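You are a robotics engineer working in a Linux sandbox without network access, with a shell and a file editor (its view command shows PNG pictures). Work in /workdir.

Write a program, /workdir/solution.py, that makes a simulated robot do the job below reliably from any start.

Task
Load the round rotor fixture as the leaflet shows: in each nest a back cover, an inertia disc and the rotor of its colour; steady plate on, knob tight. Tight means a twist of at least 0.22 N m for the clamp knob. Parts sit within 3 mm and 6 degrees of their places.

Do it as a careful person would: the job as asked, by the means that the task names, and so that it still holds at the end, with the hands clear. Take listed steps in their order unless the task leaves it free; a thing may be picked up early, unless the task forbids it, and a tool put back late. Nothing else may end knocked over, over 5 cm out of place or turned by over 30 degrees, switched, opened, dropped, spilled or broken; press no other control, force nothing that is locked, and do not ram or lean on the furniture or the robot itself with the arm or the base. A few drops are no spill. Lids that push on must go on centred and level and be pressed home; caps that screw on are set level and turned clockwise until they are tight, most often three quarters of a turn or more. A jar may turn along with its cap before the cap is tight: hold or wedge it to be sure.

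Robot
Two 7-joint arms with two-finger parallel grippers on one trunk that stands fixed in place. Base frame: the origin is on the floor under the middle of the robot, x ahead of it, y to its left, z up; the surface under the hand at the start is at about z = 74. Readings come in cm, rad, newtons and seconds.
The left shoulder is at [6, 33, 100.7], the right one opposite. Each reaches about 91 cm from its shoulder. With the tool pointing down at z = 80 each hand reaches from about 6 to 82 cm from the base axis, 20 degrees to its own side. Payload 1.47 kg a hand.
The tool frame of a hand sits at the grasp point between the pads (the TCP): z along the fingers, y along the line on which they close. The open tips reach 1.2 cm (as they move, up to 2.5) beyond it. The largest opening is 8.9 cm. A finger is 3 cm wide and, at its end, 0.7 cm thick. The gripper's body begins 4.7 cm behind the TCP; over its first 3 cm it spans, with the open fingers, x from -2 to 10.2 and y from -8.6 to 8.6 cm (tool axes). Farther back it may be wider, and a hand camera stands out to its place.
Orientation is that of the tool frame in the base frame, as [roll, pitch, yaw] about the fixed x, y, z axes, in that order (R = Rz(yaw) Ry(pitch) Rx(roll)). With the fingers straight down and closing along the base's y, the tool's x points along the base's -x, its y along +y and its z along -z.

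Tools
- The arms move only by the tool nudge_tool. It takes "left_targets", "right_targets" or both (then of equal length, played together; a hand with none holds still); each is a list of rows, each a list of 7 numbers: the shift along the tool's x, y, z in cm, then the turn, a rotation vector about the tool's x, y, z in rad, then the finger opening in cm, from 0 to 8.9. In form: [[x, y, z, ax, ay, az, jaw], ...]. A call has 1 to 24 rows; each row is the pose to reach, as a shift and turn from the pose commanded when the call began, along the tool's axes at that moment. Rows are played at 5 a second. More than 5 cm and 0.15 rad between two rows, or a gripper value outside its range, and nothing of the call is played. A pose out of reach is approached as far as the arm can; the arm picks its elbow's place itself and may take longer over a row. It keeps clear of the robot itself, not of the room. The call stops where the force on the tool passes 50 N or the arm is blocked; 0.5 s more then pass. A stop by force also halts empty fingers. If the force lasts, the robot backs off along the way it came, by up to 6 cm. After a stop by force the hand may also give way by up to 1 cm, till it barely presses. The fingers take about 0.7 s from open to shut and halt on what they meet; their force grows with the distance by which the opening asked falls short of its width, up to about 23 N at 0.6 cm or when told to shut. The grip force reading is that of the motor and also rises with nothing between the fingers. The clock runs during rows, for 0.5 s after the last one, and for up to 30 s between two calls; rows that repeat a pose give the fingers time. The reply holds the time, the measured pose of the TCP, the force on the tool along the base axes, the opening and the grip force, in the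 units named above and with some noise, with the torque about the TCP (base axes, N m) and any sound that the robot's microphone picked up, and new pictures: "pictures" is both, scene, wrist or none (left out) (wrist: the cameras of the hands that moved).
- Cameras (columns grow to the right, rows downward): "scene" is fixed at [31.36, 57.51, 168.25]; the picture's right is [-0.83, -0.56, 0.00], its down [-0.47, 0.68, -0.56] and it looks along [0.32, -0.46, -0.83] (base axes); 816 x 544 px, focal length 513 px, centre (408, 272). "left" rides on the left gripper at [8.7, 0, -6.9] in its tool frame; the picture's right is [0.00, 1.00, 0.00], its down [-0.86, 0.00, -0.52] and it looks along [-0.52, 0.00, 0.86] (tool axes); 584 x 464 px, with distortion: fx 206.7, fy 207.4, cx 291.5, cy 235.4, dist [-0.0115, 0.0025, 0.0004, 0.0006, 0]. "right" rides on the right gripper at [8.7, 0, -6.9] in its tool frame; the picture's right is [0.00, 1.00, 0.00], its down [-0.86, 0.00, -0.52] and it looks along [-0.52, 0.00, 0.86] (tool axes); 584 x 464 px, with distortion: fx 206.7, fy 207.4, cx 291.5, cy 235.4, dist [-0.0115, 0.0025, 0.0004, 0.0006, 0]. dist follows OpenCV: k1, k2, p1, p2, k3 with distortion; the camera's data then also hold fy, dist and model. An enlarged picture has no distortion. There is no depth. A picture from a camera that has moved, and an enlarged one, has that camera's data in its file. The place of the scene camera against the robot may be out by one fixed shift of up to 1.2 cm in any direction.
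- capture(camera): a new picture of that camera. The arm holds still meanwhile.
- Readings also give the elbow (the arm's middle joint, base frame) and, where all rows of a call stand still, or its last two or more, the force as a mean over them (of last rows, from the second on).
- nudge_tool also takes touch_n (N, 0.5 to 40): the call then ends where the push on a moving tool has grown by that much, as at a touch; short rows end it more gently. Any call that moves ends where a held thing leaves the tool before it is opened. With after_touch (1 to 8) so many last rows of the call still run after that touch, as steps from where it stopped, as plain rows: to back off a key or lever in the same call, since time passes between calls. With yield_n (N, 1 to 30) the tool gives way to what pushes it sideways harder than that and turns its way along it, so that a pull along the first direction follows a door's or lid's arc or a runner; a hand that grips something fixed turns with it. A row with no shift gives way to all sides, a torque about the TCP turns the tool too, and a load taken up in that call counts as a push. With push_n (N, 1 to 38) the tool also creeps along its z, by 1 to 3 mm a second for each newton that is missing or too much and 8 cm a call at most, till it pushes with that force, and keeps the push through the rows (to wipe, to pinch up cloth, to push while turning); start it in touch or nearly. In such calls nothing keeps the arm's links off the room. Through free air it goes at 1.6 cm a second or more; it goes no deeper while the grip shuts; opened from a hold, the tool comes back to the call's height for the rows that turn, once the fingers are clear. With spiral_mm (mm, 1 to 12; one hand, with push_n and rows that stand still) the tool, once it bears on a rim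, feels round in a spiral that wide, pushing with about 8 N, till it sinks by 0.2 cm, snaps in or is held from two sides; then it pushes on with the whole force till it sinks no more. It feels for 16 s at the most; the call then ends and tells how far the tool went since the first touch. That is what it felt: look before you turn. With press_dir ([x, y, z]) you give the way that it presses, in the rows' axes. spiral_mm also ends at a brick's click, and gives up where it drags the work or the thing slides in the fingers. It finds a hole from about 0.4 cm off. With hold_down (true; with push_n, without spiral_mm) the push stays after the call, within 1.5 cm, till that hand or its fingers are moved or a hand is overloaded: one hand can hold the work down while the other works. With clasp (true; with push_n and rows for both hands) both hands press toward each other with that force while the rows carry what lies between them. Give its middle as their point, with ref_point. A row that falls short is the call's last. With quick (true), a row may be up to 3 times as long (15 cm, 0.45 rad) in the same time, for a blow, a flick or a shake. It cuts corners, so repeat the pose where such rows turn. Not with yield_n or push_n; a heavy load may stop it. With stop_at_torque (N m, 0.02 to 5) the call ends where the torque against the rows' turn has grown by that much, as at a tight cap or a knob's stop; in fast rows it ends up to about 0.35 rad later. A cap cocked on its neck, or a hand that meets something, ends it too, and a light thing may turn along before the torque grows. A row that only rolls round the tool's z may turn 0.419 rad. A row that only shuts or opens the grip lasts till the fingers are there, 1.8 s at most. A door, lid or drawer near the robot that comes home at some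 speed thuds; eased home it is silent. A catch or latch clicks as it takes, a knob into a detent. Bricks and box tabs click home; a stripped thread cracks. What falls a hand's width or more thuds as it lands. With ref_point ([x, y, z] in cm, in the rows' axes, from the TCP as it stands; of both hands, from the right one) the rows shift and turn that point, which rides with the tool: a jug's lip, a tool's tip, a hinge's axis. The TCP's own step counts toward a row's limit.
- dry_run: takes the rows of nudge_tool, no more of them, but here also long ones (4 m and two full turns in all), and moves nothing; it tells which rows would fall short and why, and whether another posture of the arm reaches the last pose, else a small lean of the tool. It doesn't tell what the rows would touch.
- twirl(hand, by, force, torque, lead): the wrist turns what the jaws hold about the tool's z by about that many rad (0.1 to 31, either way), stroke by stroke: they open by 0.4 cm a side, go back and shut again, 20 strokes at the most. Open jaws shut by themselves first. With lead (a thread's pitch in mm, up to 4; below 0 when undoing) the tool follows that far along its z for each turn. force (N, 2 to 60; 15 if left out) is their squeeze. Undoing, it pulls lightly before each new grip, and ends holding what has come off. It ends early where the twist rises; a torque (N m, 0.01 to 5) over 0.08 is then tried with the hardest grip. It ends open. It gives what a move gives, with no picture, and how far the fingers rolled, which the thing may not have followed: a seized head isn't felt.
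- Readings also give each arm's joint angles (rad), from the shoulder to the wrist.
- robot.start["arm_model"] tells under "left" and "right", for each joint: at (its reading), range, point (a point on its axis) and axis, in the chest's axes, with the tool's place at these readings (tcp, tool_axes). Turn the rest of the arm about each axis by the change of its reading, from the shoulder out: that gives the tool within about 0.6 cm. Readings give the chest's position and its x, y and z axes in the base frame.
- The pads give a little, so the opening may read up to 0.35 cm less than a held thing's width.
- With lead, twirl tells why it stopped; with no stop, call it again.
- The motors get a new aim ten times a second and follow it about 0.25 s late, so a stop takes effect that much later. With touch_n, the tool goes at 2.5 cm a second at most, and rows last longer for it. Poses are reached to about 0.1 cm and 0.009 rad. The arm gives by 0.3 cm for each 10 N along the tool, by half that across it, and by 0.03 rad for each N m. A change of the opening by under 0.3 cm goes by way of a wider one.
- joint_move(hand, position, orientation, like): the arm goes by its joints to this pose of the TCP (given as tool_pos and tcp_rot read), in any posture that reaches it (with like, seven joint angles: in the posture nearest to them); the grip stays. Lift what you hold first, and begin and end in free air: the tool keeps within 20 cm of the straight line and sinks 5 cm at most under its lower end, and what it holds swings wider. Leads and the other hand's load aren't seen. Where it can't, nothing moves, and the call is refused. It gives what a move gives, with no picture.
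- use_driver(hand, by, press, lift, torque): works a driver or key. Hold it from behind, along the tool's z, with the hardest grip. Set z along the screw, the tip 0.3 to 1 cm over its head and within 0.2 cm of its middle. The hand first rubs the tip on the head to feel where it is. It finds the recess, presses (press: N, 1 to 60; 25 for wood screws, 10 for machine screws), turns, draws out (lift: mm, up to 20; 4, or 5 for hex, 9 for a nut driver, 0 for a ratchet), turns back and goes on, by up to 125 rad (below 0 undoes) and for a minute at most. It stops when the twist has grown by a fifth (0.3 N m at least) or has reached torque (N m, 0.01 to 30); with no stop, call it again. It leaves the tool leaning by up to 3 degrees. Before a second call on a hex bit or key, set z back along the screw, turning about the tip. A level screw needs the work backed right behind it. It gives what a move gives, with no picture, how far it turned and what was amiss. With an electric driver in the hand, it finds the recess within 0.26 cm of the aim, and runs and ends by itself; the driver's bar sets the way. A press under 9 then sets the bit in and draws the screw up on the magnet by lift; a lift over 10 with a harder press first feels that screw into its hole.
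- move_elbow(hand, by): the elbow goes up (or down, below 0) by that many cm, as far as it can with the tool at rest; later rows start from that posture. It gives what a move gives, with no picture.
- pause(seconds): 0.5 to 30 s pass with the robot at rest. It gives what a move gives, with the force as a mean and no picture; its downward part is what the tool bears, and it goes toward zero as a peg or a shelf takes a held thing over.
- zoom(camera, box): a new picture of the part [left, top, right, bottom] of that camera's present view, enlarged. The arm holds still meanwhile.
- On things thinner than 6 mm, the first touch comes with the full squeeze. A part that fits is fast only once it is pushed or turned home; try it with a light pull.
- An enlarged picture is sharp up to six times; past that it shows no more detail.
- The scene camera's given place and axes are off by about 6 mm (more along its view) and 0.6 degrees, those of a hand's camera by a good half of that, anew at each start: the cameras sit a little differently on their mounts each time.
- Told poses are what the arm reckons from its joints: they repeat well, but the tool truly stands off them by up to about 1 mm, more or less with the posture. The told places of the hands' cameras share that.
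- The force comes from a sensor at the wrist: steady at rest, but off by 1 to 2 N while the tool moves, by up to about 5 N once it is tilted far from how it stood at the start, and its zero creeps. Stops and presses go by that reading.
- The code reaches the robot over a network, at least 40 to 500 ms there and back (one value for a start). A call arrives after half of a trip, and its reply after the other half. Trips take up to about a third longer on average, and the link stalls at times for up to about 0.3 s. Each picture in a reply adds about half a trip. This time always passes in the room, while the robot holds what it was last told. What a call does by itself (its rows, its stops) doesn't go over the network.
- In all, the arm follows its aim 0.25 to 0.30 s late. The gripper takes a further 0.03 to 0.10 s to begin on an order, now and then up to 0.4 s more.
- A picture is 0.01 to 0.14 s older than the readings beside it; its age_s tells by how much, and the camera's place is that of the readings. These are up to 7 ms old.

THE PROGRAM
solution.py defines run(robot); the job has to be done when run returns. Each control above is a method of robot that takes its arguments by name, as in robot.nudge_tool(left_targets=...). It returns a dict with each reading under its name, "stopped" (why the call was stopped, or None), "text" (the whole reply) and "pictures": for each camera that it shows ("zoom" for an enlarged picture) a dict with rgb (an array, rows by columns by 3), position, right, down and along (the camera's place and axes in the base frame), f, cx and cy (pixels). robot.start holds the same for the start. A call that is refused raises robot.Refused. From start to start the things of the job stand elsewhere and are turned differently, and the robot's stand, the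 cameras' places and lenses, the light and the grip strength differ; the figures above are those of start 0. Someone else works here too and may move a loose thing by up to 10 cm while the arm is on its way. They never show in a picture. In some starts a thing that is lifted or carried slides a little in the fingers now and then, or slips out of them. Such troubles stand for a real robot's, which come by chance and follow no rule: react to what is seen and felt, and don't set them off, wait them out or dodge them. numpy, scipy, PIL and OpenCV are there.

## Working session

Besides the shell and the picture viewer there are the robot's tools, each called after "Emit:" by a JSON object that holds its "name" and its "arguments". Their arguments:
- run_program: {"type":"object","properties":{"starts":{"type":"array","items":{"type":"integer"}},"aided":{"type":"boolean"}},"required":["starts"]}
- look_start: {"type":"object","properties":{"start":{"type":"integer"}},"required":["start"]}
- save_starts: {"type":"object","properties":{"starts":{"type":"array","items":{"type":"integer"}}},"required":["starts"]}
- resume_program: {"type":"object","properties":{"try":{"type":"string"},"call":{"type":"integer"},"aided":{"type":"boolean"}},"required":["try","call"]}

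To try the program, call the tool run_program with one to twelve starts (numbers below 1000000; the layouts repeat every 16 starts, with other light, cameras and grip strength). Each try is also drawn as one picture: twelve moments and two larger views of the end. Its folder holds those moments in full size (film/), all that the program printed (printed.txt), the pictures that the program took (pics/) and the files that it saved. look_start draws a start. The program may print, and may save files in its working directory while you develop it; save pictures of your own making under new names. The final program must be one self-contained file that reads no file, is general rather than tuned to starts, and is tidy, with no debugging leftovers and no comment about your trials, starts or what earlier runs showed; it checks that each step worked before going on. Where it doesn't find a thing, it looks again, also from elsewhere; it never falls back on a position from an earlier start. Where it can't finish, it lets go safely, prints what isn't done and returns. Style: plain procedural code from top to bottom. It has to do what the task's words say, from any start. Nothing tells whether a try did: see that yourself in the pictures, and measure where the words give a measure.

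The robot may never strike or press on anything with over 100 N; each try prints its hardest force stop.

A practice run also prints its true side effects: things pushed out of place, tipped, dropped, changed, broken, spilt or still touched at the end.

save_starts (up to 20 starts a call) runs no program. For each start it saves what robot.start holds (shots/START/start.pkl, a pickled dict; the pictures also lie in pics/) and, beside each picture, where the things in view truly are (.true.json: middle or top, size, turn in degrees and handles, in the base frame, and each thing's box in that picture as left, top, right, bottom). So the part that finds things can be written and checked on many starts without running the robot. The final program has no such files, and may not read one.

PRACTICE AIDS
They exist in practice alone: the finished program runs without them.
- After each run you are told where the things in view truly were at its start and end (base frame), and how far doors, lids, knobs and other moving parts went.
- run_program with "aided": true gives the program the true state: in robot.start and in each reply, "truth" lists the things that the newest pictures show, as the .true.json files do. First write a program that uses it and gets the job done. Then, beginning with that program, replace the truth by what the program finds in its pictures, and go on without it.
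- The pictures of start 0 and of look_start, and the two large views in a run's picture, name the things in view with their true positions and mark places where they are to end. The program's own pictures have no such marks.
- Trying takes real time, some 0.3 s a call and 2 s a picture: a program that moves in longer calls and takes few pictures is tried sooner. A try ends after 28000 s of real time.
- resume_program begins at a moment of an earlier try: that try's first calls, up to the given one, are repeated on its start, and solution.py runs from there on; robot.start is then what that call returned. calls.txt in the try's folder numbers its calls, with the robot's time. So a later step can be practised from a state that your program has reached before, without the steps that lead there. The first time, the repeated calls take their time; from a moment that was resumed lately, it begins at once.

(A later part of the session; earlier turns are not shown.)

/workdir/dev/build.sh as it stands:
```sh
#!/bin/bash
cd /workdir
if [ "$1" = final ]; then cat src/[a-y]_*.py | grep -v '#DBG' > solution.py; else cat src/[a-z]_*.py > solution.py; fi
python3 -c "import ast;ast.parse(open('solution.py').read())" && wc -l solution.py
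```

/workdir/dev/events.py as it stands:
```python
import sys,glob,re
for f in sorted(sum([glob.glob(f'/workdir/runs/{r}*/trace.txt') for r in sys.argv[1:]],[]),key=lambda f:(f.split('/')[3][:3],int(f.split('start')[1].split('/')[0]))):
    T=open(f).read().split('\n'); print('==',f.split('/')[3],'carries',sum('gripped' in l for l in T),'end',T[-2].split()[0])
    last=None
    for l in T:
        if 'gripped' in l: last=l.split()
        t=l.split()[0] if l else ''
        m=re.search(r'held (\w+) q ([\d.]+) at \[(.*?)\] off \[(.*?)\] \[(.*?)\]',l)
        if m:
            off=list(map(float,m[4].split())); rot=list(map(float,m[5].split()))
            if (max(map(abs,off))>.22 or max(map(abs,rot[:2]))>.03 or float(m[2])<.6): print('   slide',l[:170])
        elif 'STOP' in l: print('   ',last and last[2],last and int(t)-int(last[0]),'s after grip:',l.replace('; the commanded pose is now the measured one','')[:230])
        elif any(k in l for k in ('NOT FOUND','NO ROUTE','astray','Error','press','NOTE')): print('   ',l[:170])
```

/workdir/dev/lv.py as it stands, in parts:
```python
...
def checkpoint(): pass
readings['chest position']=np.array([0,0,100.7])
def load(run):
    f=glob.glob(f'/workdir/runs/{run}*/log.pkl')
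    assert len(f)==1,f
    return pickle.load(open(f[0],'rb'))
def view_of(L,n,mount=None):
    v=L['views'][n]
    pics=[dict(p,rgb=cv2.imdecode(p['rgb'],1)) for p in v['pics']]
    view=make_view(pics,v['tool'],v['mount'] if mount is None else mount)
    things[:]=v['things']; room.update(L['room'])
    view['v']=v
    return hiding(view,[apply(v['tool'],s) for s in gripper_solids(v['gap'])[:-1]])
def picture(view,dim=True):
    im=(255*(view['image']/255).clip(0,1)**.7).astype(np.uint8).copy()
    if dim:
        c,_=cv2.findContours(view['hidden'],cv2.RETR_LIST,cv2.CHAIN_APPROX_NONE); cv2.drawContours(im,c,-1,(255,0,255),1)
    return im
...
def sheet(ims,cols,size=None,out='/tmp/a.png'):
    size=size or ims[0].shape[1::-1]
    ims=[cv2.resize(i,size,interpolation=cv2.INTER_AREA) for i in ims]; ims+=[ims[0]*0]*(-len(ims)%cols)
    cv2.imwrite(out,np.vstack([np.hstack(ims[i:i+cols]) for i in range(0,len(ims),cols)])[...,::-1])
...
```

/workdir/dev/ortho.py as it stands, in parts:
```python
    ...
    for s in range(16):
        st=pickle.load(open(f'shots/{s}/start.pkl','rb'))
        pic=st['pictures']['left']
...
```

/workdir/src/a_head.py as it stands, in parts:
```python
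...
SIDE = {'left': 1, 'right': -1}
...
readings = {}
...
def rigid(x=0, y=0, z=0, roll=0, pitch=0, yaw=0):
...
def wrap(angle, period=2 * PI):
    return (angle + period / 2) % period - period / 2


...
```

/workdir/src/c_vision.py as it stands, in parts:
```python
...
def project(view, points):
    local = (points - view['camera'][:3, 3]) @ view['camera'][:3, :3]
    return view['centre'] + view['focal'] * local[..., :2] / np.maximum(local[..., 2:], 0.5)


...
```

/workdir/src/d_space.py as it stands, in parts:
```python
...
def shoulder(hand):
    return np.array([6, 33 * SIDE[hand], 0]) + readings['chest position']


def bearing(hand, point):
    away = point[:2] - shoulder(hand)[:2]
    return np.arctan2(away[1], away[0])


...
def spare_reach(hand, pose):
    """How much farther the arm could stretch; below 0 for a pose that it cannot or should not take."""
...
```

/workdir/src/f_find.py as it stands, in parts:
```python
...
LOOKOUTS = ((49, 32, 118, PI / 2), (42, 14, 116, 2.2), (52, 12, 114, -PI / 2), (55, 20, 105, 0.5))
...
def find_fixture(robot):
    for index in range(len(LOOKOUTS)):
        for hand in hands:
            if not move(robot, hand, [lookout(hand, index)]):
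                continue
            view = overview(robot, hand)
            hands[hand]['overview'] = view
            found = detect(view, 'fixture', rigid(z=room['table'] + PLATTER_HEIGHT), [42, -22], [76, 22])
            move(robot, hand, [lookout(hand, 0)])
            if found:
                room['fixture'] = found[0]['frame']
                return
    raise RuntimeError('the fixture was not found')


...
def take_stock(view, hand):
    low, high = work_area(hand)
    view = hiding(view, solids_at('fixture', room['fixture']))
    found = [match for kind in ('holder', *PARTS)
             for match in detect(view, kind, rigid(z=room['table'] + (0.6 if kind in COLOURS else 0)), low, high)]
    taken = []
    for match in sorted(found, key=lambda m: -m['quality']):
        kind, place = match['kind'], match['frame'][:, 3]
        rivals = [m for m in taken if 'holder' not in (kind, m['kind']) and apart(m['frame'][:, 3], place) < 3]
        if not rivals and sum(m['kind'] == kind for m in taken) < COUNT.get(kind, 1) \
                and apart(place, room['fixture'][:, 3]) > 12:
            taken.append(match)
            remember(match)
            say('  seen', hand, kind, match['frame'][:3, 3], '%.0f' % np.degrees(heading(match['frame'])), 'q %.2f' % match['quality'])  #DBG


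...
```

```bash
cd /workdir; python3 - <<'E'
import pickle,collections,re
import numpy as np
np.set_printoptions(precision=3,suppress=True,linewidth=170)
out,model=pickle.load(open('runs/017_start4/reach.pkl','rb'))
print(model['left'])
c=collections.Counter()
for h,p,r in out: c[re.sub(r'[-\d.]+','#',r['text'])[:230]]+=1
for k,v in c.most_common(14): print(v,repr(k))
print(out[0][2])
E
```

```text
{'at': [0.92817, -0.33388, -0.26477, 1.98008, -0.08517, 1.4851, -2.45638], 'range': [[-3.05433, 3.05433], [-2.02458, 2.05949], [-3.05433, 3.05433], [-0.05236, 3.15905], [-3.05433, 3.05433], [-1.65806, 3.10669], [-3.05433, 3.05433]], 'point': [[6.0, 33.0, 0.0], [6.0, 33.0, 0.0], [0.25, 40.69, 27.68], [4.22, 37.68, 29.34], [31.58, 16.19, 34.1], [31.58, 16.19, 34.1], [37.46, 11.38, 24.39]], 'axis': [[0.0, 0.0, -1.0], [0.8006, 0.5993, 0.0], [0.1963, -0.2623, -0.9448], [0.6244, 0.7763, -0.0858], [-0.7717, 0.6302, 0.0859], [0.6325, 0.7746, -0.001], [0.0008, 0.0007, 1.0]], 'slides': [False, False, False, False, False, False, False], 'tcp': [37.45, 11.37, 9.41], 'tool_axes': [[-1.0, -0.0005, 0.0008], [-0.0005, 1.0, -0.0007], [-0.0008, -0.0007, -1.0]]}
291 'every row is in reach'
14 'right hand would fall short: row #, # (row #: the arm is stretched; short by # cm and # rad; no clear posture reaches the last pose from here; it does with the tool turned by [#, #, #] rad about the base axes)'
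12 'left hand would fall short: row #, # (row #: the arm is stretched; short by # cm and # rad; no clear posture reaches the last pose from here; it does with the tool turned by [#, #, #] rad about the base axes)'
3 'left hand would fall short: row #, # (row #: the arm is stretched; short by # cm and # rad; another posture of the arm reaches the last pose)'
3 'left hand would fall short: row # (row #: the arm is stretched; short by # cm and # rad; another posture of the arm reaches the last pose)'
2 'right hand would fall short: row # (row #: the arm is stretched; short by # cm and # rad; another posture of the arm reaches the last pose)'
2 'right hand would fall short: row #, # (row #: the arm is stretched; short by # cm and # rad; another posture of the arm reaches the last pose)'
1 'right hand would fall short: row # (row #: the arm is stretched; short by # cm and # rad; no clear posture reaches the last pose from here; it does with the tool turned by [#, #, #] rad about the base axes)'
1 'left hand would fall short: row #, #, # (row #: the arm is stretched; short by # cm and # rad; no clear posture reaches the last pose from here; it does with the tool turned by [#, #, #] rad about the base axes)'
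1 "right hand would fall short: row # (row #: the arm would meet the robot's body; short by # cm and # rad; another posture of the arm reaches the last pose)"
{'stopped': None, 'text': 'left hand would fall short: row 8, 9 (row 8: the arm is stretched; short by 3.2 cm and 0.07 rad; no clear posture reaches the last pose from here; it does with the tool turned by [0.0, -0.454, 0.244] rad about the base axes)', 'left hand would fall short': 'row 8, 9 (row 8: the arm is stretched; short by 3.2 cm and 0.07 rad; no clear posture reaches the last pose from here; it does with the tool turned by [0.0, -0.454, 0.244] rad about the base axes)', 'truth': [{'name': 'small back cover', 'centre': [52.2, 18.3, 74.9], 'size': [5.7, 5.7, 1.8], 'yaw': -62.0, 'tilt': 0, 'foot_top_z': [74.0, 75.8]}, {'name': 'small inertia disc', 'centre': [64.2, 17.7, 74.7], 'size': [4.2, 4.2, 1.4], 'yaw': -61.0, 'tilt': 0, 'foot_top_z': [74.0, 75.4]}, {'name': 'red banded short rotor', 'centre': [70.2, -34.1, 80.8], 'size': [2.9, 2.9, 12.5], 'yaw': -88.0, 'tilt': 0, 'foot_top_z': [74.6, 87.1]}, {'name': 'small back cover', 'centre': [68.3, 27.1, 74.9], 'size': [5.7, 5.7, 1.8], 'yaw': -148.0, 'tilt': 0, 'foot_top_z': [74.0, 75.8]}, {'name': 'small inertia disc', 'centre': [71.9, 18.1, 74.7], 'size': [4.2, 4.2, 1.4], 'yaw': -59.0, 'tilt': 0, 'foot_top_z': [74.0, 75.4]}, {'name': 'yellow banded short rotor', 'centre': [69.7, -22.1, 80.8], 'size': [2.9, 2.9, 12.5], 'yaw': -88.0, 'tilt': 0, 'foot_top_z': [74.6, 87.1]}, {'name': 'small back cover', 'centre': [51.7, 43.1, 74.9], 'size': [5.7, 5.7, 1.8], 'yaw': 128.0, 'tilt': 0, 'foot_top_z': [74.0, 75.8]}, {'name': 'small inertia disc', 'centre': [54.4, 32.9, 74.7], 'size': [4.2, 4.2, 1.4], 'yaw': -17.0, 'tilt': 0, 'foot_top_z': [74.0, 75.4]}, {'name': 'blue banded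 short rotor', 'centre': [70.0, -28.1, 80.8], 'size': [2.9, 2.9, 12.5], 'yaw': -88.0, 'tilt': 0, 'foot_top_z': [74.6, 87.1]}, {'name': 'steady plate', 'centre': [34.4, -25.7, 75.1], 'size': [14.2, 12.7, 2.2], 'yaw': 127.0, 'tilt': 0, 'foot_top_z': [74.0, 76.2]}, {'name': 'clamp knob', 'centre': [54.2, -42.6, 75.2], 'size': [3.5, 3.5, 2.4], 'yaw': 173.0, 'tilt': 0, 'foot_top_z': [74.0, 76.4]}]}
```

```bash
cd /workdir; python3 - <<'E'
p='src/f_find.py'; s=open(p).read()
s=s.replace("        if not rivals and sum(","        if match['quality'] > 0.64 and not rivals and sum(")
s=s.replace("    for index in range(len(LOOKOUTS)):\n        for hand in sorted(hands, key=lambda h: h != first):","    for index in range(2):\n        for hand in sorted(hands, key=lambda h: h != first):")
open(p,'w').write(s)
E
dev/build.sh
```

```text
1210 solution.py
```

Emit:
{"name": "run_program", "arguments": {"starts": [12,13,14,15,16,17,19,20,21,25], "aided": true}}

```text
start 12: the program ran to its end; ended at 600 s after 259 calls; force stops 0; side effects: none; picture: runs/019_start12/film.png
truly, at the start (base frame, cm): small back cover middle [41.8, 17.5, 74.9], turned -83.0 degrees; small inertia disc middle [74.2, 12.1, 74.7], turned -173.0 degrees; red banded short rotor middle [67.4, -27.0, 80.8], turned -114.0 degrees; small back cover middle [52.7, 23.5, 74.9], turned -108.0 degrees; small inertia disc middle [62.0, 24.6, 74.7], turned -48.0 degrees; yellow banded short rotor middle [72.4, -16.1, 80.8], turned -114.0 degrees; small back cover middle [50.6, 42.8, 74.9], turned -58.0 degrees; small inertia disc middle [64.2, 34.8, 74.7], turned 124.0 degrees; blue banded short rotor middle [69.9, -21.5, 80.8], turned -114.0 degrees; steady plate middle [47.3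, -23.1, 75.1], turned 63.0 degrees; clamp knob middle [65.7, -36.6, 75.2], turned 8.0 degrees
truly, at the end (base frame, cm): small back cover middle [55.2, -5.2, 77.5], turned 150.0 degrees; small inertia disc middle [55.3, -5.2, 78.6], turned -100.0 degrees; red banded short rotor middle [55.3, 6.3, 83.2], turned -65.0 degrees; small back cover middle [55.2, 6.3, 77.5], turned 30.0 degrees; small inertia disc middle [55.3, 6.3, 78.6], turned -68.0 degrees; yellow banded short rotor middle [65.2, 0.5, 83.2], turned -96.0 degrees; small back cover middle [65.2, 0.5, 77.5], turned -90.0 degrees; small inertia disc middle [65.2, 0.4, 78.6], turned 97.0 degrees; blue banded short rotor middle [55.3, -5.2, 83.2], turned -101.0 degrees; steady plate middle [57.7, -0.9, 87.9], turned 150.0 degrees; clamp knob middle [58.5, 0.5, 90.2], turned 26.0 degrees
The fixture is loaded and the knob is tight.
44 views; 11 plans; 1 presses; 0 stops; 0 not found

start 13: the program ran to its end; ended at 635 s after 256 calls; force stops 0; side effects: none; picture: runs/019_start13/film.png
truly, at the start (base frame, cm): small back cover middle [52.0, 25.5, 74.9], turned 116.0 degrees; small inertia disc middle [69.6, 29.6, 74.7], turned 63.0 degrees; red banded short rotor middle [63.1, -24.8, 80.8], turned -107.0 degrees; small back cover middle [58.5, 38.3, 74.9], turned -85.0 degrees; small inertia disc middle [45.3, 37.3, 74.7], turned 107.0 degrees; yellow banded short rotor middle [66.6, -13.3, 80.8], turned -107.0 degrees; small back cover middle [47.5, 48.7, 74.9], turned -24.0 degrees; small inertia disc middle [57.2, 48.1, 74.7], turned -103.0 degrees; blue banded short rotor middle [64.9, -19.1, 80.8], turned -107.0 degrees; steady plate middle [38.3, -15.4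, 75.1], turned -46.0 degrees; clamp knob middle [53.0, -32.6, 75.2], turned 144.0 degrees
truly, at the end (base frame, cm): small back cover middle [55.2, -0.3, 77.5], turned -30.0 degrees; small inertia disc middle [55.3, -0.3, 78.6], turned -24.0 degrees; red banded short rotor middle [55.3, 11.2, 83.2], turned -103.0 degrees; small back cover middle [55.2, 11.2, 77.5], turned 30.0 degrees; small inertia disc middle [55.3, 11.2, 78.6], turned 77.0 degrees; yellow banded short rotor middle [65.1, 5.4, 83.2], turned -102.0 degrees; small back cover middle [65.1, 5.4, 77.5], turned -90.0 degrees; small inertia disc middle [65.1, 5.4, 78.6], turned -145.0 degrees; blue banded short rotor middle [55.3, -0.3, 83.2], turned -90.0 degrees; steady plate middle [57.7, 7.0, 87.9], turned 30.0 degrees; clamp knob middle [58.5, 5.5, 90.2], turned 163.0 degrees
The fixture is loaded and the knob is tight.
43 views; 11 plans; 0 presses; 0 stops; 0 not found

start 14: the program ran to its end; ended at 598 s after 256 calls; force stops 0; side effects: none; picture: runs/019_start14/film.png
truly, at the start (base frame, cm): small back cover middle [44.2, 17.5, 74.9], turned -108.0 degrees; small inertia disc middle [75.9, -3.2, 74.7], turned -90.0 degrees; red banded short rotor middle [66.2, -34.6, 80.8], turned -70.0 degrees; small back cover middle [59.6, 21.9, 74.9], turned -135.0 degrees; small inertia disc middle [68.7, 20.4, 74.7], turned 95.0 degrees; yellow banded short rotor middle [62.1, -23.4, 80.8], turned -70.0 degrees; small back cover middle [65.4, 41.5, 74.9], turned 26.0 degrees; small inertia disc middle [61.3, 33.2, 74.7], turned 58.0 degrees; blue banded short rotor middle [64.1, -29.0, 80.8], turned -70.0 degrees; steady plate middle [34.8, -8.1, 75.1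], turned 12.0 degrees; clamp knob middle [48.5, -49.5, 75.2], turned 33.0 degrees
truly, at the end (base frame, cm): small back cover middle [55.3, -5.2, 77.5], turned 150.0 degrees; small inertia disc middle [55.3, -5.2, 78.6], turned -81.0 degrees; red banded short rotor middle [55.2, 6.2, 83.2], turned -4.0 degrees; small back cover middle [55.2, 6.2, 77.5], turned 30.0 degrees; small inertia disc middle [55.2, 6.2, 78.6], turned -169.0 degrees; yellow banded short rotor middle [65.2, 0.5, 83.2], turned -43.0 degrees; small back cover middle [65.2, 0.6, 77.5], turned 0.0 degrees; small inertia disc middle [65.2, 0.6, 78.6], turned 28.0 degrees; blue banded short rotor middle [55.3, -5.2, 83.2], turned -48.0 degrees; steady plate middle [57.7, 2.0, 87.9], turned 30.0 degrees; clamp knob middle [58.5, 0.5, 90.2], turned 75.0 degrees
The fixture is loaded and the knob is tight.
43 views; 11 plans; 0 presses; 0 stops; 0 not found

start 15: the program ran to its end; ended at 638 s after 256 calls; force stops 0; side effects: none; picture: runs/019_start15/film.png
truly, at the start (base frame, cm): small back cover middle [58.3, 20.0, 74.9], turned -76.0 degrees; small inertia disc middle [43.1, 16.0, 74.7], turned -151.0 degrees; red banded short rotor middle [71.0, -36.3, 80.8], turned -75.0 degrees; small back cover middle [70.9, 29.4, 74.9], turned -81.0 degrees; small inertia disc middle [76.0, 11.7, 74.7], turned -125.0 degrees; yellow banded short rotor middle [68.0, -24.7, 80.8], turned -75.0 degrees; small back cover middle [60.0, 39.3, 74.9], turned -157.0 degrees; small inertia disc middle [49.8, 32.6, 74.7], turned 136.0 degrees; blue banded short rotor middle [69.5, -30.5, 80.8], turned -75.0 degrees; steady plate middle [43.4, -25.4, 75.1], turned -96.0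 degrees; clamp knob middle [54.9, -31.5, 75.2], turned -32.0 degrees
truly, at the end (base frame, cm): small back cover middle [55.3, -10.2, 77.5], turned 150.0 degrees; small inertia disc middle [55.2, 1.2, 78.6], turned -30.0 degrees; red banded short rotor middle [55.2, 1.2, 83.2], turned -58.0 degrees; small back cover middle [55.2, 1.2, 77.5], turned 30.0 degrees; small inertia disc middle [55.3, -10.2, 78.6], turned -95.0 degrees; yellow banded short rotor middle [65.2, -4.4, 83.2], turned -51.0 degrees; small back cover middle [65.2, -4.5, 77.5], turned -180.0 degrees; small inertia disc middle [65.2, -4.4, 78.6], turned 106.0 degrees; blue banded short rotor middle [55.3, -10.2, 83.2], turned -54.0 degrees; steady plate middle [60.2, -4.5, 87.9], turned -90.0 degrees; clamp knob middle [58.5, -4.5, 90.2], turned -22.0 degrees
The fixture is loaded and the knob is tight.
43 views; 11 plans; 0 presses; 0 stops; 0 not found

start 16: the program ran to its end; ended at 271 s after 125 calls; force stops 0; side effects: none; picture: runs/019_start16/film.png
truly, at the start (base frame, cm): small back cover middle [66.7, 22.5, 74.9], turned -89.0 degrees; small inertia disc middle [73.4, -2.6, 74.7], turned -49.0 degrees; red banded short rotor middle [64.9, -34.3, 80.8], turned -92.0 degrees; small back cover middle [55.7, 33.1, 74.9], turned -116.0 degrees; small inertia disc middle [59.3, 18.4, 74.7], turned -73.0 degrees; yellow banded short rotor middle [65.3, -22.3, 80.8], turned -92.0 degrees; small back cover middle [60.7, 43.3, 74.9], turned -56.0 degrees; small inertia disc middle [33.9, 33.3, 74.7], turned 99.0 degrees; blue banded short rotor middle [65.1, -28.3, 80.8], turned -92.0 degrees; steady plate middle [50.9, -20.8, 75.1], turned 14.0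 degrees; clamp knob middle [77.3, -27.2, 75.2], turned -112.0 degrees
truly, at the end (base frame, cm): small back cover middle [55.2, 6.3, 77.5], turned 30.0 degrees; small inertia disc middle [73.4, -2.6, 74.7], turned -49.0 degrees; red banded short rotor middle [64.9, -34.3, 80.8], turned -92.0 degrees; small back cover middle [55.8, 19.3, 75.9], turned 15.0 degrees; small inertia disc middle [59.3, 18.4, 74.7], turned -73.0 degrees; yellow banded short rotor middle [65.3, -22.3, 80.8], turned -92.0 degrees; small back cover middle [65.2, 0.5, 77.5], turned -90.0 degrees; small inertia disc middle [33.9, 33.3, 74.7], turned 99.0 degrees; blue banded short rotor middle [65.1, -28.3, 80.8], turned -92.0 degrees; steady plate middle [50.9, -20.8, 75.1], turned 14.0 degrees; clamp knob middle [77.3, -27.2, 75.2], turned -112.0 degrees
Stopped: the part was not found. Not done: cover in the blue nest, disc in the yellow nest, disc in the red nest, disc in the blue nest, yellow rotor, red rotor, blue rotor, steady plate, clamp knob.
22 views; 3 plans; 0 presses; 1 stops; 0 not found

start 17: the program ran to its end; ended at 865 s after 337 calls; force stops 0; side effects: none; picture: runs/019_start17/film.png
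truly, at the start (base frame, cm): small back cover middle [57.2, 14.2, 74.9], turned -102.0 degrees; small inertia disc middle [39.6, 3.9, 74.7], turned 141.0 degrees; red banded short rotor middle [65.7, -41.0, 80.8], turned -104.0 degrees; small back cover middle [42.4, 14.3, 74.9], turned -84.0 degrees; small inertia disc middle [67.9, 21.2, 74.7], turned -87.0 degrees; yellow banded short rotor middle [68.6, -29.4, 80.8], turned -104.0 degrees; small back cover middle [38.9, 39.5, 74.9], turned -162.0 degrees; small inertia disc middle [63.3, 38.2, 74.7], turned 128.0 degrees; blue banded short rotor middle [67.1, -35.2, 80.8], turned -104.0 degrees; steady plate middle [44.3, -38.5, 75.1], turned -119.0 degrees; clamp knob middle [43.4, -17.6, 75.2], turned -68.0 degrees
truly, at the end (base frame, cm): small back cover middle [55.3, -10.2, 77.5], turned 150.0 degrees; small inertia disc middle [55.3, 1.3, 78.6], turned -175.0 degrees; red banded short rotor middle [55.3, 1.3, 83.2], turned -89.0 degrees; small back cover middle [55.3, 1.2, 77.5], turned -60.0 degrees; small inertia disc middle [55.2, -10.3, 78.6], turned -134.0 degrees; yellow banded short rotor middle [65.1, -4.5, 83.2], turned -72.0 degrees; small back cover middle [65.1, -4.5, 77.5], turned -180.0 degrees; small inertia disc middle [65.1, -4.5, 78.6], turned 99.0 degrees; blue banded short rotor middle [55.2, -10.2, 83.2], turned -75.0 degrees; steady plate middle [60.1, -4.5, 87.9], turned -90.0 degrees; clamp knob middle [58.5, -4.5, 90.2], turned -106.0 degrees
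The fixture is loaded and the knob is tight.
54 views; 16 plans; 0 presses; 3 stops; 1 not found

start 19: the program ran to its end; ended at 669 s after 276 calls; force stops 0; side effects: none; picture: runs/019_start19/film.png
truly, at the start (base frame, cm): small back cover middle [52.7, 20.3, 74.9], turned -72.0 degrees; small inertia disc middle [42.1, 5.7, 74.7], turned -45.0 degrees; red banded short rotor middle [70.1, -34.1, 80.8], turned -82.0 degrees; small back cover middle [43.2, 18.8, 74.9], turned -113.0 degrees; small inertia disc middle [63.5, 20.9, 74.7], turned -109.0 degrees; yellow banded short rotor middle [68.5, -22.2, 80.8], turned -82.0 degrees; small back cover middle [49.3, 32.1, 74.9], turned -88.0 degrees; small inertia disc middle [63.5, 39.2, 74.7], turned 121.0 degrees; blue banded short rotor middle [69.3, -28.1, 80.8], turned -82.0 degrees; steady plate middle [36.9, -12.8, 75.1], turned 145.0 degrees; clamp knob middle [48.4, -36.0, 75.2], turned 3.0 degrees
truly, at the end (base frame, cm): small back cover middle [55.3, -5.2, 77.5], turned 150.0 degrees; small inertia disc middle [55.3, -5.2, 78.6], turned -103.0 degrees; red banded short rotor middle [55.3, 6.2, 83.2], turned -9.0 degrees; small back cover middle [55.3, 6.2, 77.5], turned 30.0 degrees; small inertia disc middle [55.3, 6.2, 78.6], turned -4.0 degrees; yellow banded short rotor middle [65.2, 0.5, 83.2], turned -68.0 degrees; small back cover middle [65.1, 0.5, 77.5], turned -180.0 degrees; small inertia disc middle [65.2, 0.5, 78.6], turned 88.0 degrees; blue banded short rotor middle [55.3, -5.2, 83.2], turned -64.0 degrees; steady plate middle [57.6, -0.9, 87.9], turned 150.0 degrees; clamp knob middle [58.5, 0.5, 90.2], turned 25.0 degrees
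The fixture is loaded and the knob is tight.
46 views; 12 plans; 1 presses; 2 stops; 0 not found

start 20: the program ran to its end; ended at 598 s after 255 calls; force stops 0; side effects: none; picture: runs/019_start20/film.png
truly, at the start (base frame, cm): small back cover middle [52.2, 18.3, 74.9], turned -62.0 degrees; small inertia disc middle [64.2, 17.7, 74.7], turned -61.0 degrees; red banded short rotor middle [70.2, -34.1, 80.8], turned -88.0 degrees; small back cover middle [68.3, 27.1, 74.9], turned -148.0 degrees; small inertia disc middle [71.9, 18.1, 74.7], turned -59.0 degrees; yellow banded short rotor middle [69.7, -22.1, 80.8], turned -88.0 degrees; small back cover middle [51.7, 43.1, 74.9], turned 128.0 degrees; small inertia disc middle [54.4, 32.9, 74.7], turned -17.0 degrees; blue banded short rotor middle [70.0, -28.1, 80.8], turned -88.0 degrees; steady plate middle [34.4, -25.7, 75.1], turned 127.0 degrees; clamp knob middle [54.2, -42.6, 75.2], turned 173.0 degrees
truly, at the end (base frame, cm): small back cover middle [55.2, -5.3, 77.5], turned -120.0 degrees; small inertia disc middle [55.3, -5.3, 78.6], turned -135.0 degrees; red banded short rotor middle [55.3, 6.2, 83.2], turned -26.0 degrees; small back cover middle [55.3, 6.2, 77.5], turned -60.0 degrees; small inertia disc middle [55.3, 6.3, 78.6], turned 44.0 degrees; yellow banded short rotor middle [65.2, 0.5, 83.2], turned -72.0 degrees; small back cover middle [65.1, 0.5, 77.5], turned 90.0 degrees; small inertia disc middle [65.1, 0.5, 78.6], turned -42.0 degrees; blue banded short rotor middle [55.2, -5.3, 83.2], turned -55.0 degrees; steady plate middle [57.7, -0.9, 87.9], turned 150.0 degrees; clamp knob middle [58.5, 0.5, 90.2], turned -149.0 degrees
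The fixture is loaded and the knob is tight.
43 views; 11 plans; 0 presses; 0 stops; 0 not found

start 21: the program ran to its end; ended at 617 s after 257 calls; force stops 0; side effects: none; picture: runs/019_start21/film.png
truly, at the start (base frame, cm): small back cover middle [51.6, 20.1, 74.9], turned -84.0 degrees; small inertia disc middle [66.9, 19.2, 74.7], turned -170.0 degrees; red banded short rotor middle [68.9, -28.4, 80.8], turned -74.0 degrees; small back cover middle [52.1, 32.0, 74.9], turned -68.0 degrees; small inertia disc middle [72.9, 27.7, 74.7], turned -121.0 degrees; yellow banded short rotor middle [65.7, -16.8, 80.8], turned -74.0 degrees; small back cover middle [54.1, 45.3, 74.9], turned -9.0 degrees; small inertia disc middle [37.0, 35.4, 74.7], turned 134.0 degrees; blue banded short rotor middle [67.3, -22.6, 80.8], turned -74.0 degrees; steady plate middle [47.5, -28.9, 75.1], turned 29.0 degrees; clamp knob middle [55.6, -48.2, 75.2], turned 38.0 degrees
truly, at the end (base frame, cm): small back cover middle [55.2, -5.2, 77.5], turned 150.0 degrees; small inertia disc middle [55.3, -5.2, 78.6], turned 110.0 degrees; red banded short rotor middle [55.3, 6.2, 83.2], turned -7.0 degrees; small back cover middle [55.2, 6.2, 77.5], turned 30.0 degrees; small inertia disc middle [65.2, 0.5, 78.6], turned -87.0 degrees; yellow banded short rotor middle [65.2, 0.5, 83.2], turned -53.0 degrees; small back cover middle [65.2, 0.5, 77.5], turned 0.0 degrees; small inertia disc middle [55.2, 6.2, 78.6], turned -137.0 degrees; blue banded short rotor middle [55.2, -5.3, 83.2], turned -52.0 degrees; steady plate middle [57.6, 1.9, 87.9], turned 30.0 degrees; clamp knob middle [58.5, 0.5, 90.2], turned 74.0 degrees
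The fixture is loaded and the knob is tight.
43 views; 11 plans; 0 presses; 0 stops; 0 not found

start 25: the program ran to its end; ended at 634 s after 257 calls; force stops 0; side effects: none; picture: runs/019_start25/film.png
truly, at the start (base frame, cm): small back cover middle [67.6, 15.5, 74.9], turned -60.0 degrees; small inertia disc middle [69.1, 25.9, 74.7], turned -122.0 degrees; red banded short rotor middle [64.5, -33.4, 80.8], turned -80.0 degrees; small back cover middle [46.4, 22.0, 74.9], turned -81.0 degrees; small inertia disc middle [56.9, 12.2, 74.7], turned 106.0 degrees; yellow banded short rotor middle [62.3, -21.6, 80.8], turned -80.0 degrees; small back cover middle [59.2, 35.4, 74.9], turned 175.0 degrees; small inertia disc middle [34.3, 22.7, 74.7], turned -148.0 degrees; blue banded short rotor middle [63.4, -27.5, 80.8], turned -80.0 degrees; steady plate middle [42.4, -27.1, 75.1], turned 165.0 degrees; clamp knob middle [60.3, -42.4, 75.2], turned 20.0 degrees; short rotor holder middle [63.4, -27.5, 75.4], turned -80.0 degrees
truly, at the end (base frame, cm): small back cover middle [55.2, -10.2, 77.5], turned -120.0 degrees; small inertia disc middle [65.2, -4.5, 78.6], turned -148.0 degrees; red banded short rotor middle [55.3, 1.2, 83.2], turned -19.0 degrees; small back cover middle [55.3, 1.2, 77.5], turned 30.0 degrees; small inertia disc middle [55.3, 1.2, 78.6], turned -165.0 degrees; yellow banded short rotor middle [65.2, -4.5, 83.2], turned -65.0 degrees; small back cover middle [65.2, -4.5, 77.5], turned -180.0 degrees; small inertia disc middle [55.3, -10.2, 78.6], turned 139.0 degrees; blue banded short rotor middle [55.3, -10.2, 83.2], turned -53.0 degrees; steady plate middle [60.2, -4.4, 87.9], turned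 -90.0 degrees; clamp knob middle [58.5, -4.5, 90.2], turned 23.0 degrees
The fixture is loaded and the knob is tight.
43 views; 11 plans; 0 presses; 0 stops; 0 not found
```

```bash
cd /workdir; cp solution.py /workdir/dev/fallback_019.py; python3 dev/events.py 019
```

```text
== 019_start12 carries 11 end 599
   slide 189   #20 held disc q 0.89 at [65.19  0.58 79.29] off [ 0.07  0.05 -0.49] [-0.001  0.009 -0.   ] ERR [0.1  0.08 0.09]
    422 press no stop [-4.0, -3.9, 8.7]
== 019_start13 carries 11 end 633
== 019_start14 carries 11 end 597
== 019_start15 carries 11 end 637
== 019_start16 carries 3 end 266
    cover 5 s after grip: 154 STOP left stopped in row 13 (left hand): the held thing left the tool [54.978  6.63  81.318  3.14  -0.002  2.1  ] [ 0.642 13.94   2.902  0.002  0.002 -1.353] [0.2, -0.6, -0.2]
== 019_start17 carries 15 end 864
    cover 2 s after grip: 200 STOP left stopped in row 3 (left hand): the held thing left the tool [57.653 14.098 79.784  3.141 -0.    -0.199] [ 0.017  0.012  0.036 -0.001 -0.002 -0.002] [0.6, 0.4, 0.0]
    cover 5 s after grip: 238 STOP left stopped in row 9 (left hand): the held thing left the tool [ 55.014 -10.564  81.197   3.141   0.002  -2.095] [-6.524 16.814  2.983  0.004 -0.002  1.376] [-0.3, -0.4, 0.1]
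   slide 281   #21 held cover q 0.73 at [ 55.33 -10.11  77.84] off [-0.06 -0.02 -0.49] [ 0.    -0.002 -0.002] ERR [ 0.03 -0.   -0.06]
    disc 5 s after grip: 382 STOP left stopped in row 13 (left hand): the held thing left the tool [55.213  1.632 82.637  3.143  0.004  1.572] [ 4.907  7.658 -0.017 -0.     0.003 -0.696] [-0.5, -1.3, -0.1]
    443   #34 pick disc NOT FOUND
== 019_start19 carries 12 end 667
    cover 3 s after grip: 120 STOP left stopped in row 8 (left hand): the held thing left the tool [65.512  0.51  81.119  3.139  0.002  0.003] [-10.422  23.24    2.931   0.001  -0.      0.021] [-0.3, -1.8, -0.4]
   slide 156   #13 held cover q 0.74 at [65.17  0.47 77.77] off [ 0.09 -0.04 -0.52] [ 0.001 -0.073  0.006] ERR [ 0.   -0.04 -0.04]
   slide 215   #20 held cover q 0.74 at [55.22 -5.17 78.07] off [-0.   -0.05 -0.27] [ 0.003 -0.011  0.004] ERR [-0.08  0.04 -0.13]
    318 press no stop [-7.7, 3.0, 7.1]
    disc 32 s after grip: 322 STOP left None [55.397 -5.657 84.12   3.137  0.002 -1.512] [ 0.283  0.217 -0.45   0.011 -0.005 -0.017] [0.5, 0.1, -0.2]
   slide 484   #44 held knob q 1.00 at [58.47  0.52 91.93] off [-0.   -0.02 -0.31] [-0.001  0.001 -0.032] ERR [0.06 0.02 0.03]
== 019_start20 carries 11 end 596
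== 019_start21 carries 11 end 615
== 019_start25 carries 11 end 633
```

```bash
cd /workdir; cat > /tmp/k.py <<'E'
__name__='x'
exec(open('/workdir/dev/lv.py').read())
L=load('019_start16')
ims=[]
for n in range(len(L['views'])-4,len(L['views'])):
    view=view_of(L,n); v=view['v']
    tr=[t for t in v['truth'] or [] if 'cover' in t['name']]
    print(n,v['hand'],view['image'].shape,[(t['centre'],t['tilt'],t['yaw']) for t in tr])
    u=project(view,np.array([55.8,19.3,75.9])).round().astype(int)
    im=picture(view); im=cv2.copyMakeBorder(im,200,200,200,200,0)
    ims.append(im[u[1]:u[1]+400,u[0]:u[0]+400])
sheet([i for i in ims if i.shape[:2]==(400,400)],4,(400,400))
E
python3 /tmp/k.py; grep -n "press" -B6 -A12 runs/019_start19/trace.txt | cut -c1-170
```

```text
18 left (893, 1143, 3) [([55.2, 6.3, 77.5], 0, 30.0), ([55.8, 19.3, 75.9], 17, 15.0), ([65.2, 0.5, 77.5], 0, -90.0)]
19 right (892, 1143, 3) [([55.2, 6.3, 77.5], 0, 30.0), ([55.8, 19.3, 75.9], 17, 15.0), ([65.2, 0.5, 77.5], 0, -90.0)]
20 left (902, 1458, 3) [([55.2, 6.3, 77.5], 0, 30.0), ([55.8, 19.3, 75.9], 17, 15.0), ([65.2, 0.5, 77.5], 0, -90.0)]
21 right (905, 1461, 3) [([55.2, 6.3, 77.5], 0, 30.0), ([55.8, 19.3, 75.9], 17, 15.0), ([65.2, 0.5, 77.5], 0, -90.0)]
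103-290 gripped disc left gap 4.2 err [-0.05   0.    -0.041] [0.8, 0.2, -0.2]
104-291 go left [55.216 -5.645 82.51   3.142 -0.    -1.568] via [42.  5. 83.] [48. -7. 83.] [55. -6. 83.]
105-296   #29 held disc q 0.79 at [55.24 -5.43 79.7 ] off [ 0.2  -0.03  0.14] [ 0.001 -0.001 -0.   ] ERR [-0.06 -0.23  0.1 ]
106-296   #29 base disc q 0.43 at [55.2 -5.3 76.5] off [0.06 0.05 0.01] [-0.    -0.    -0.009] ERR [-0.   0.  -0.1]
107-296 line up disc [ 0.01   0.144 -0.144 -0.001  0.001  0.   ]
108-301 lower disc 0 [ 0.054 -0.079  0.224] [0.7, -0.1, 0.1] 4.2
109:318 press no stop [-7.7, 3.0, 7.1]
110-318 lower disc 1 [0.    0.    0.204] [-7.7, 3.0, 7.1] 4.2
111-322 STOP left None [55.397 -5.657 84.12   3.137  0.002 -1.512] [ 0.283  0.217 -0.45   0.011 -0.005 -0.017] [0.5, 0.1, -0.2]
112-323   #30 placed disc q 0.90 at [55.28 -5.2  77.8 ] off [-0.1   0.09 -0.  ] [-0.  0.  0.] ERR [-0.02  0.   -0.1 ]
113-323 checkpoint 172
114-323 === plan yellow 0 right [ 68.538 -22.15   85.405   3.142  -0.      0.262] direct True cost -0.0
115-325 go left [ 34.     44.    106.      3.142   0.      0.   ] via [ 56.  -5. 106.] [ 34.  44. 106.]
116-330 go right [ 68.538 -22.15   93.105   3.142  -0.      0.262] via [ 34. -44. 106.] [ 69. -22. 106.]
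117-335   #31 pick yellow q 0.95 at [ 68.48 -22.2   74.56] off [-0.06 -0.05  0.  ] [-0. -0. -0.] ERR [-0.02  0.    0.01]
118-340 gripped yellow right gap 1.21 err [-0.025  0.007 -0.067] [-0.3, 0.2, 0.8]
119-342 go right [65.117  0.473 94.613  3.145  0.002  0.525] via [ 68. -22.  95.] [65.  0. 95.]
120-347   #32 held yellow q 0.98 at [65.17  0.51 83.81] off [ 0.06 -0.04  0.07] [ 0.001 -0.003 -0.   ] ERR [0.04 0.02 0.06]
121-347   #32 base yellow q 0.82 at [65.17  0.45 77.8 ] off [ 0.02 -0.    0.  ] [ 0. -0.  0.] ERR [-0.03 -0.05 -0.1 ]
```

View /tmp/a.png

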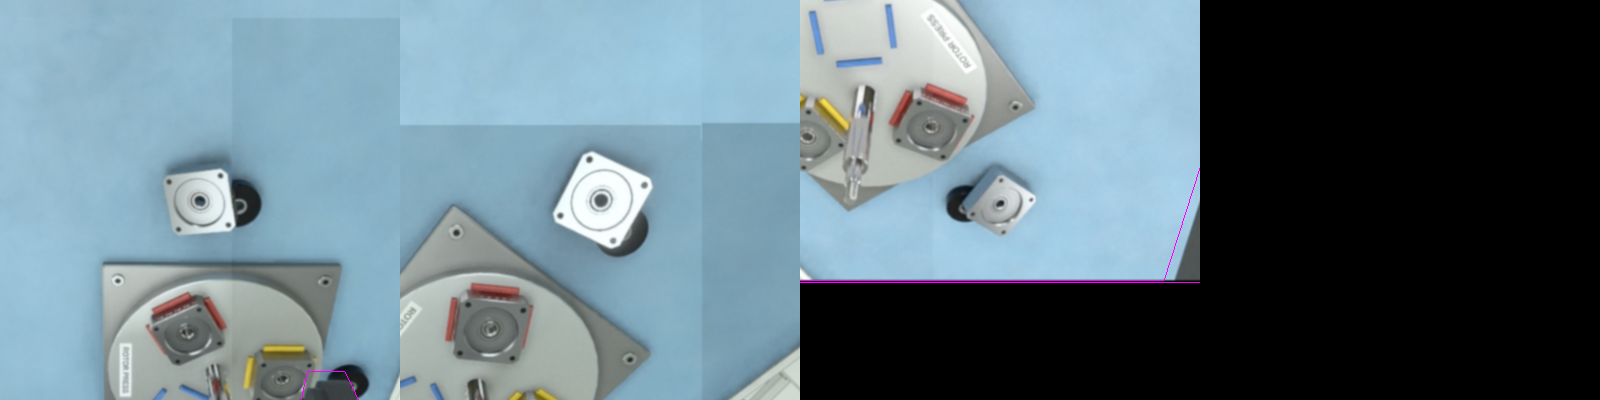

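```bash
cd /workdir; grep -h -o "heard[^']*" runs/019*/trace.txt | sort | uniq -c; cat > /tmp/k.py <<'E'
__name__='x'
exec(open('/workdir/dev/lv.py').read())
import re
rows=[]
for s in (4,6,7):
    out,model=pickle.load(open(f'runs/017_start{s}/reach.pkl','rb'))
    st=pickle.load(open(f'shots/{s}/start.pkl','rb'))
    readings['chest position']=np.array(st['chest position'])
    for h,p,r in out:
        ok='every row' in r['text']
        axis=rigid(*p)[:3,2]; arm=p[:3]-24.7*axis-shoulder(h)
        sp=min(spare_reach(h,p),spare_reach(h,np.r_[p[:2],96,p[3:]]))
        wrist=p[:3]-24.7*axis
        ang=np.degrees(np.arccos(arm@axis/np.linalg.norm(arm)))
        rows.append((ok,sp,ang,np.linalg.norm(arm),h,p,wrist,r['text']))
print(len(rows),sum(r[0] for r in rows),'pred ok & ok',sum(r[0] and r[1]>0 for r in rows),'pred no & ok',sum(r[0] and r[1]<=0 for r in rows))
for ok,sp,ang,l,h,p,w,t in rows:
    if not ok and sp>0: print(h,'sp %.1f ang %.0f len %.0f'%(sp,ang,l),p.round(2),'wrist',w.round(0),'roll %.2f'%((p[5]-bearing(h,p))*SIDE[h]),'%.2f'%(wrap(p[5]-bearing(h,w))*SIDE[h]),re.sub(r'.*short: ','',t)[:75])
a=np.array([(r[2],r[3]) for r in rows if r[0]]); print(a.min(0),a.max(0))
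E
python3 /tmp/k.py
```

```text
990 871 pred ok & ok 759 pred no & ok 112
right sp 0.7 ang 147 len 67 [ 45.11 -59.51  93.     3.14  -1.06  -3.2 ] wrist [ 67. -61. 105.] roll 2.60 2.77 row 8, 9 (row 8: the arm is stretched; short by 0.5 cm and 0.733 rad; anoth
right sp 0.1 ang 76 len 29 [32.97 -3.4  86.    3.14  0.97  3.18] wrist [ 13.  -4. 100.] roll -2.35 -1.84 row 8, 9 (row 8: the arm would meet the robot's body; short by 0.6 cm and 0
left sp 4.0 ang 97 len 55 [ 30.02 -16.75  86.     3.14   0.73  -2.89] wrist [ 14. -21. 104.] roll -1.77 -1.47 row 9 (row 9: the arm would meet the other arm; short by 1.2 cm and 0.0 rad
left sp 0.9 ang 130 len 68 [ 31.22 -14.45  86.     3.14   1.09  -2.08] wrist [ 20. -34.  97.] roll -1.00 -0.73 row 9 (row 9: the arm would meet the other arm; short by 2.2 cm and 0.0 rad
[12.413 20.532] [149.384  72.379]
```

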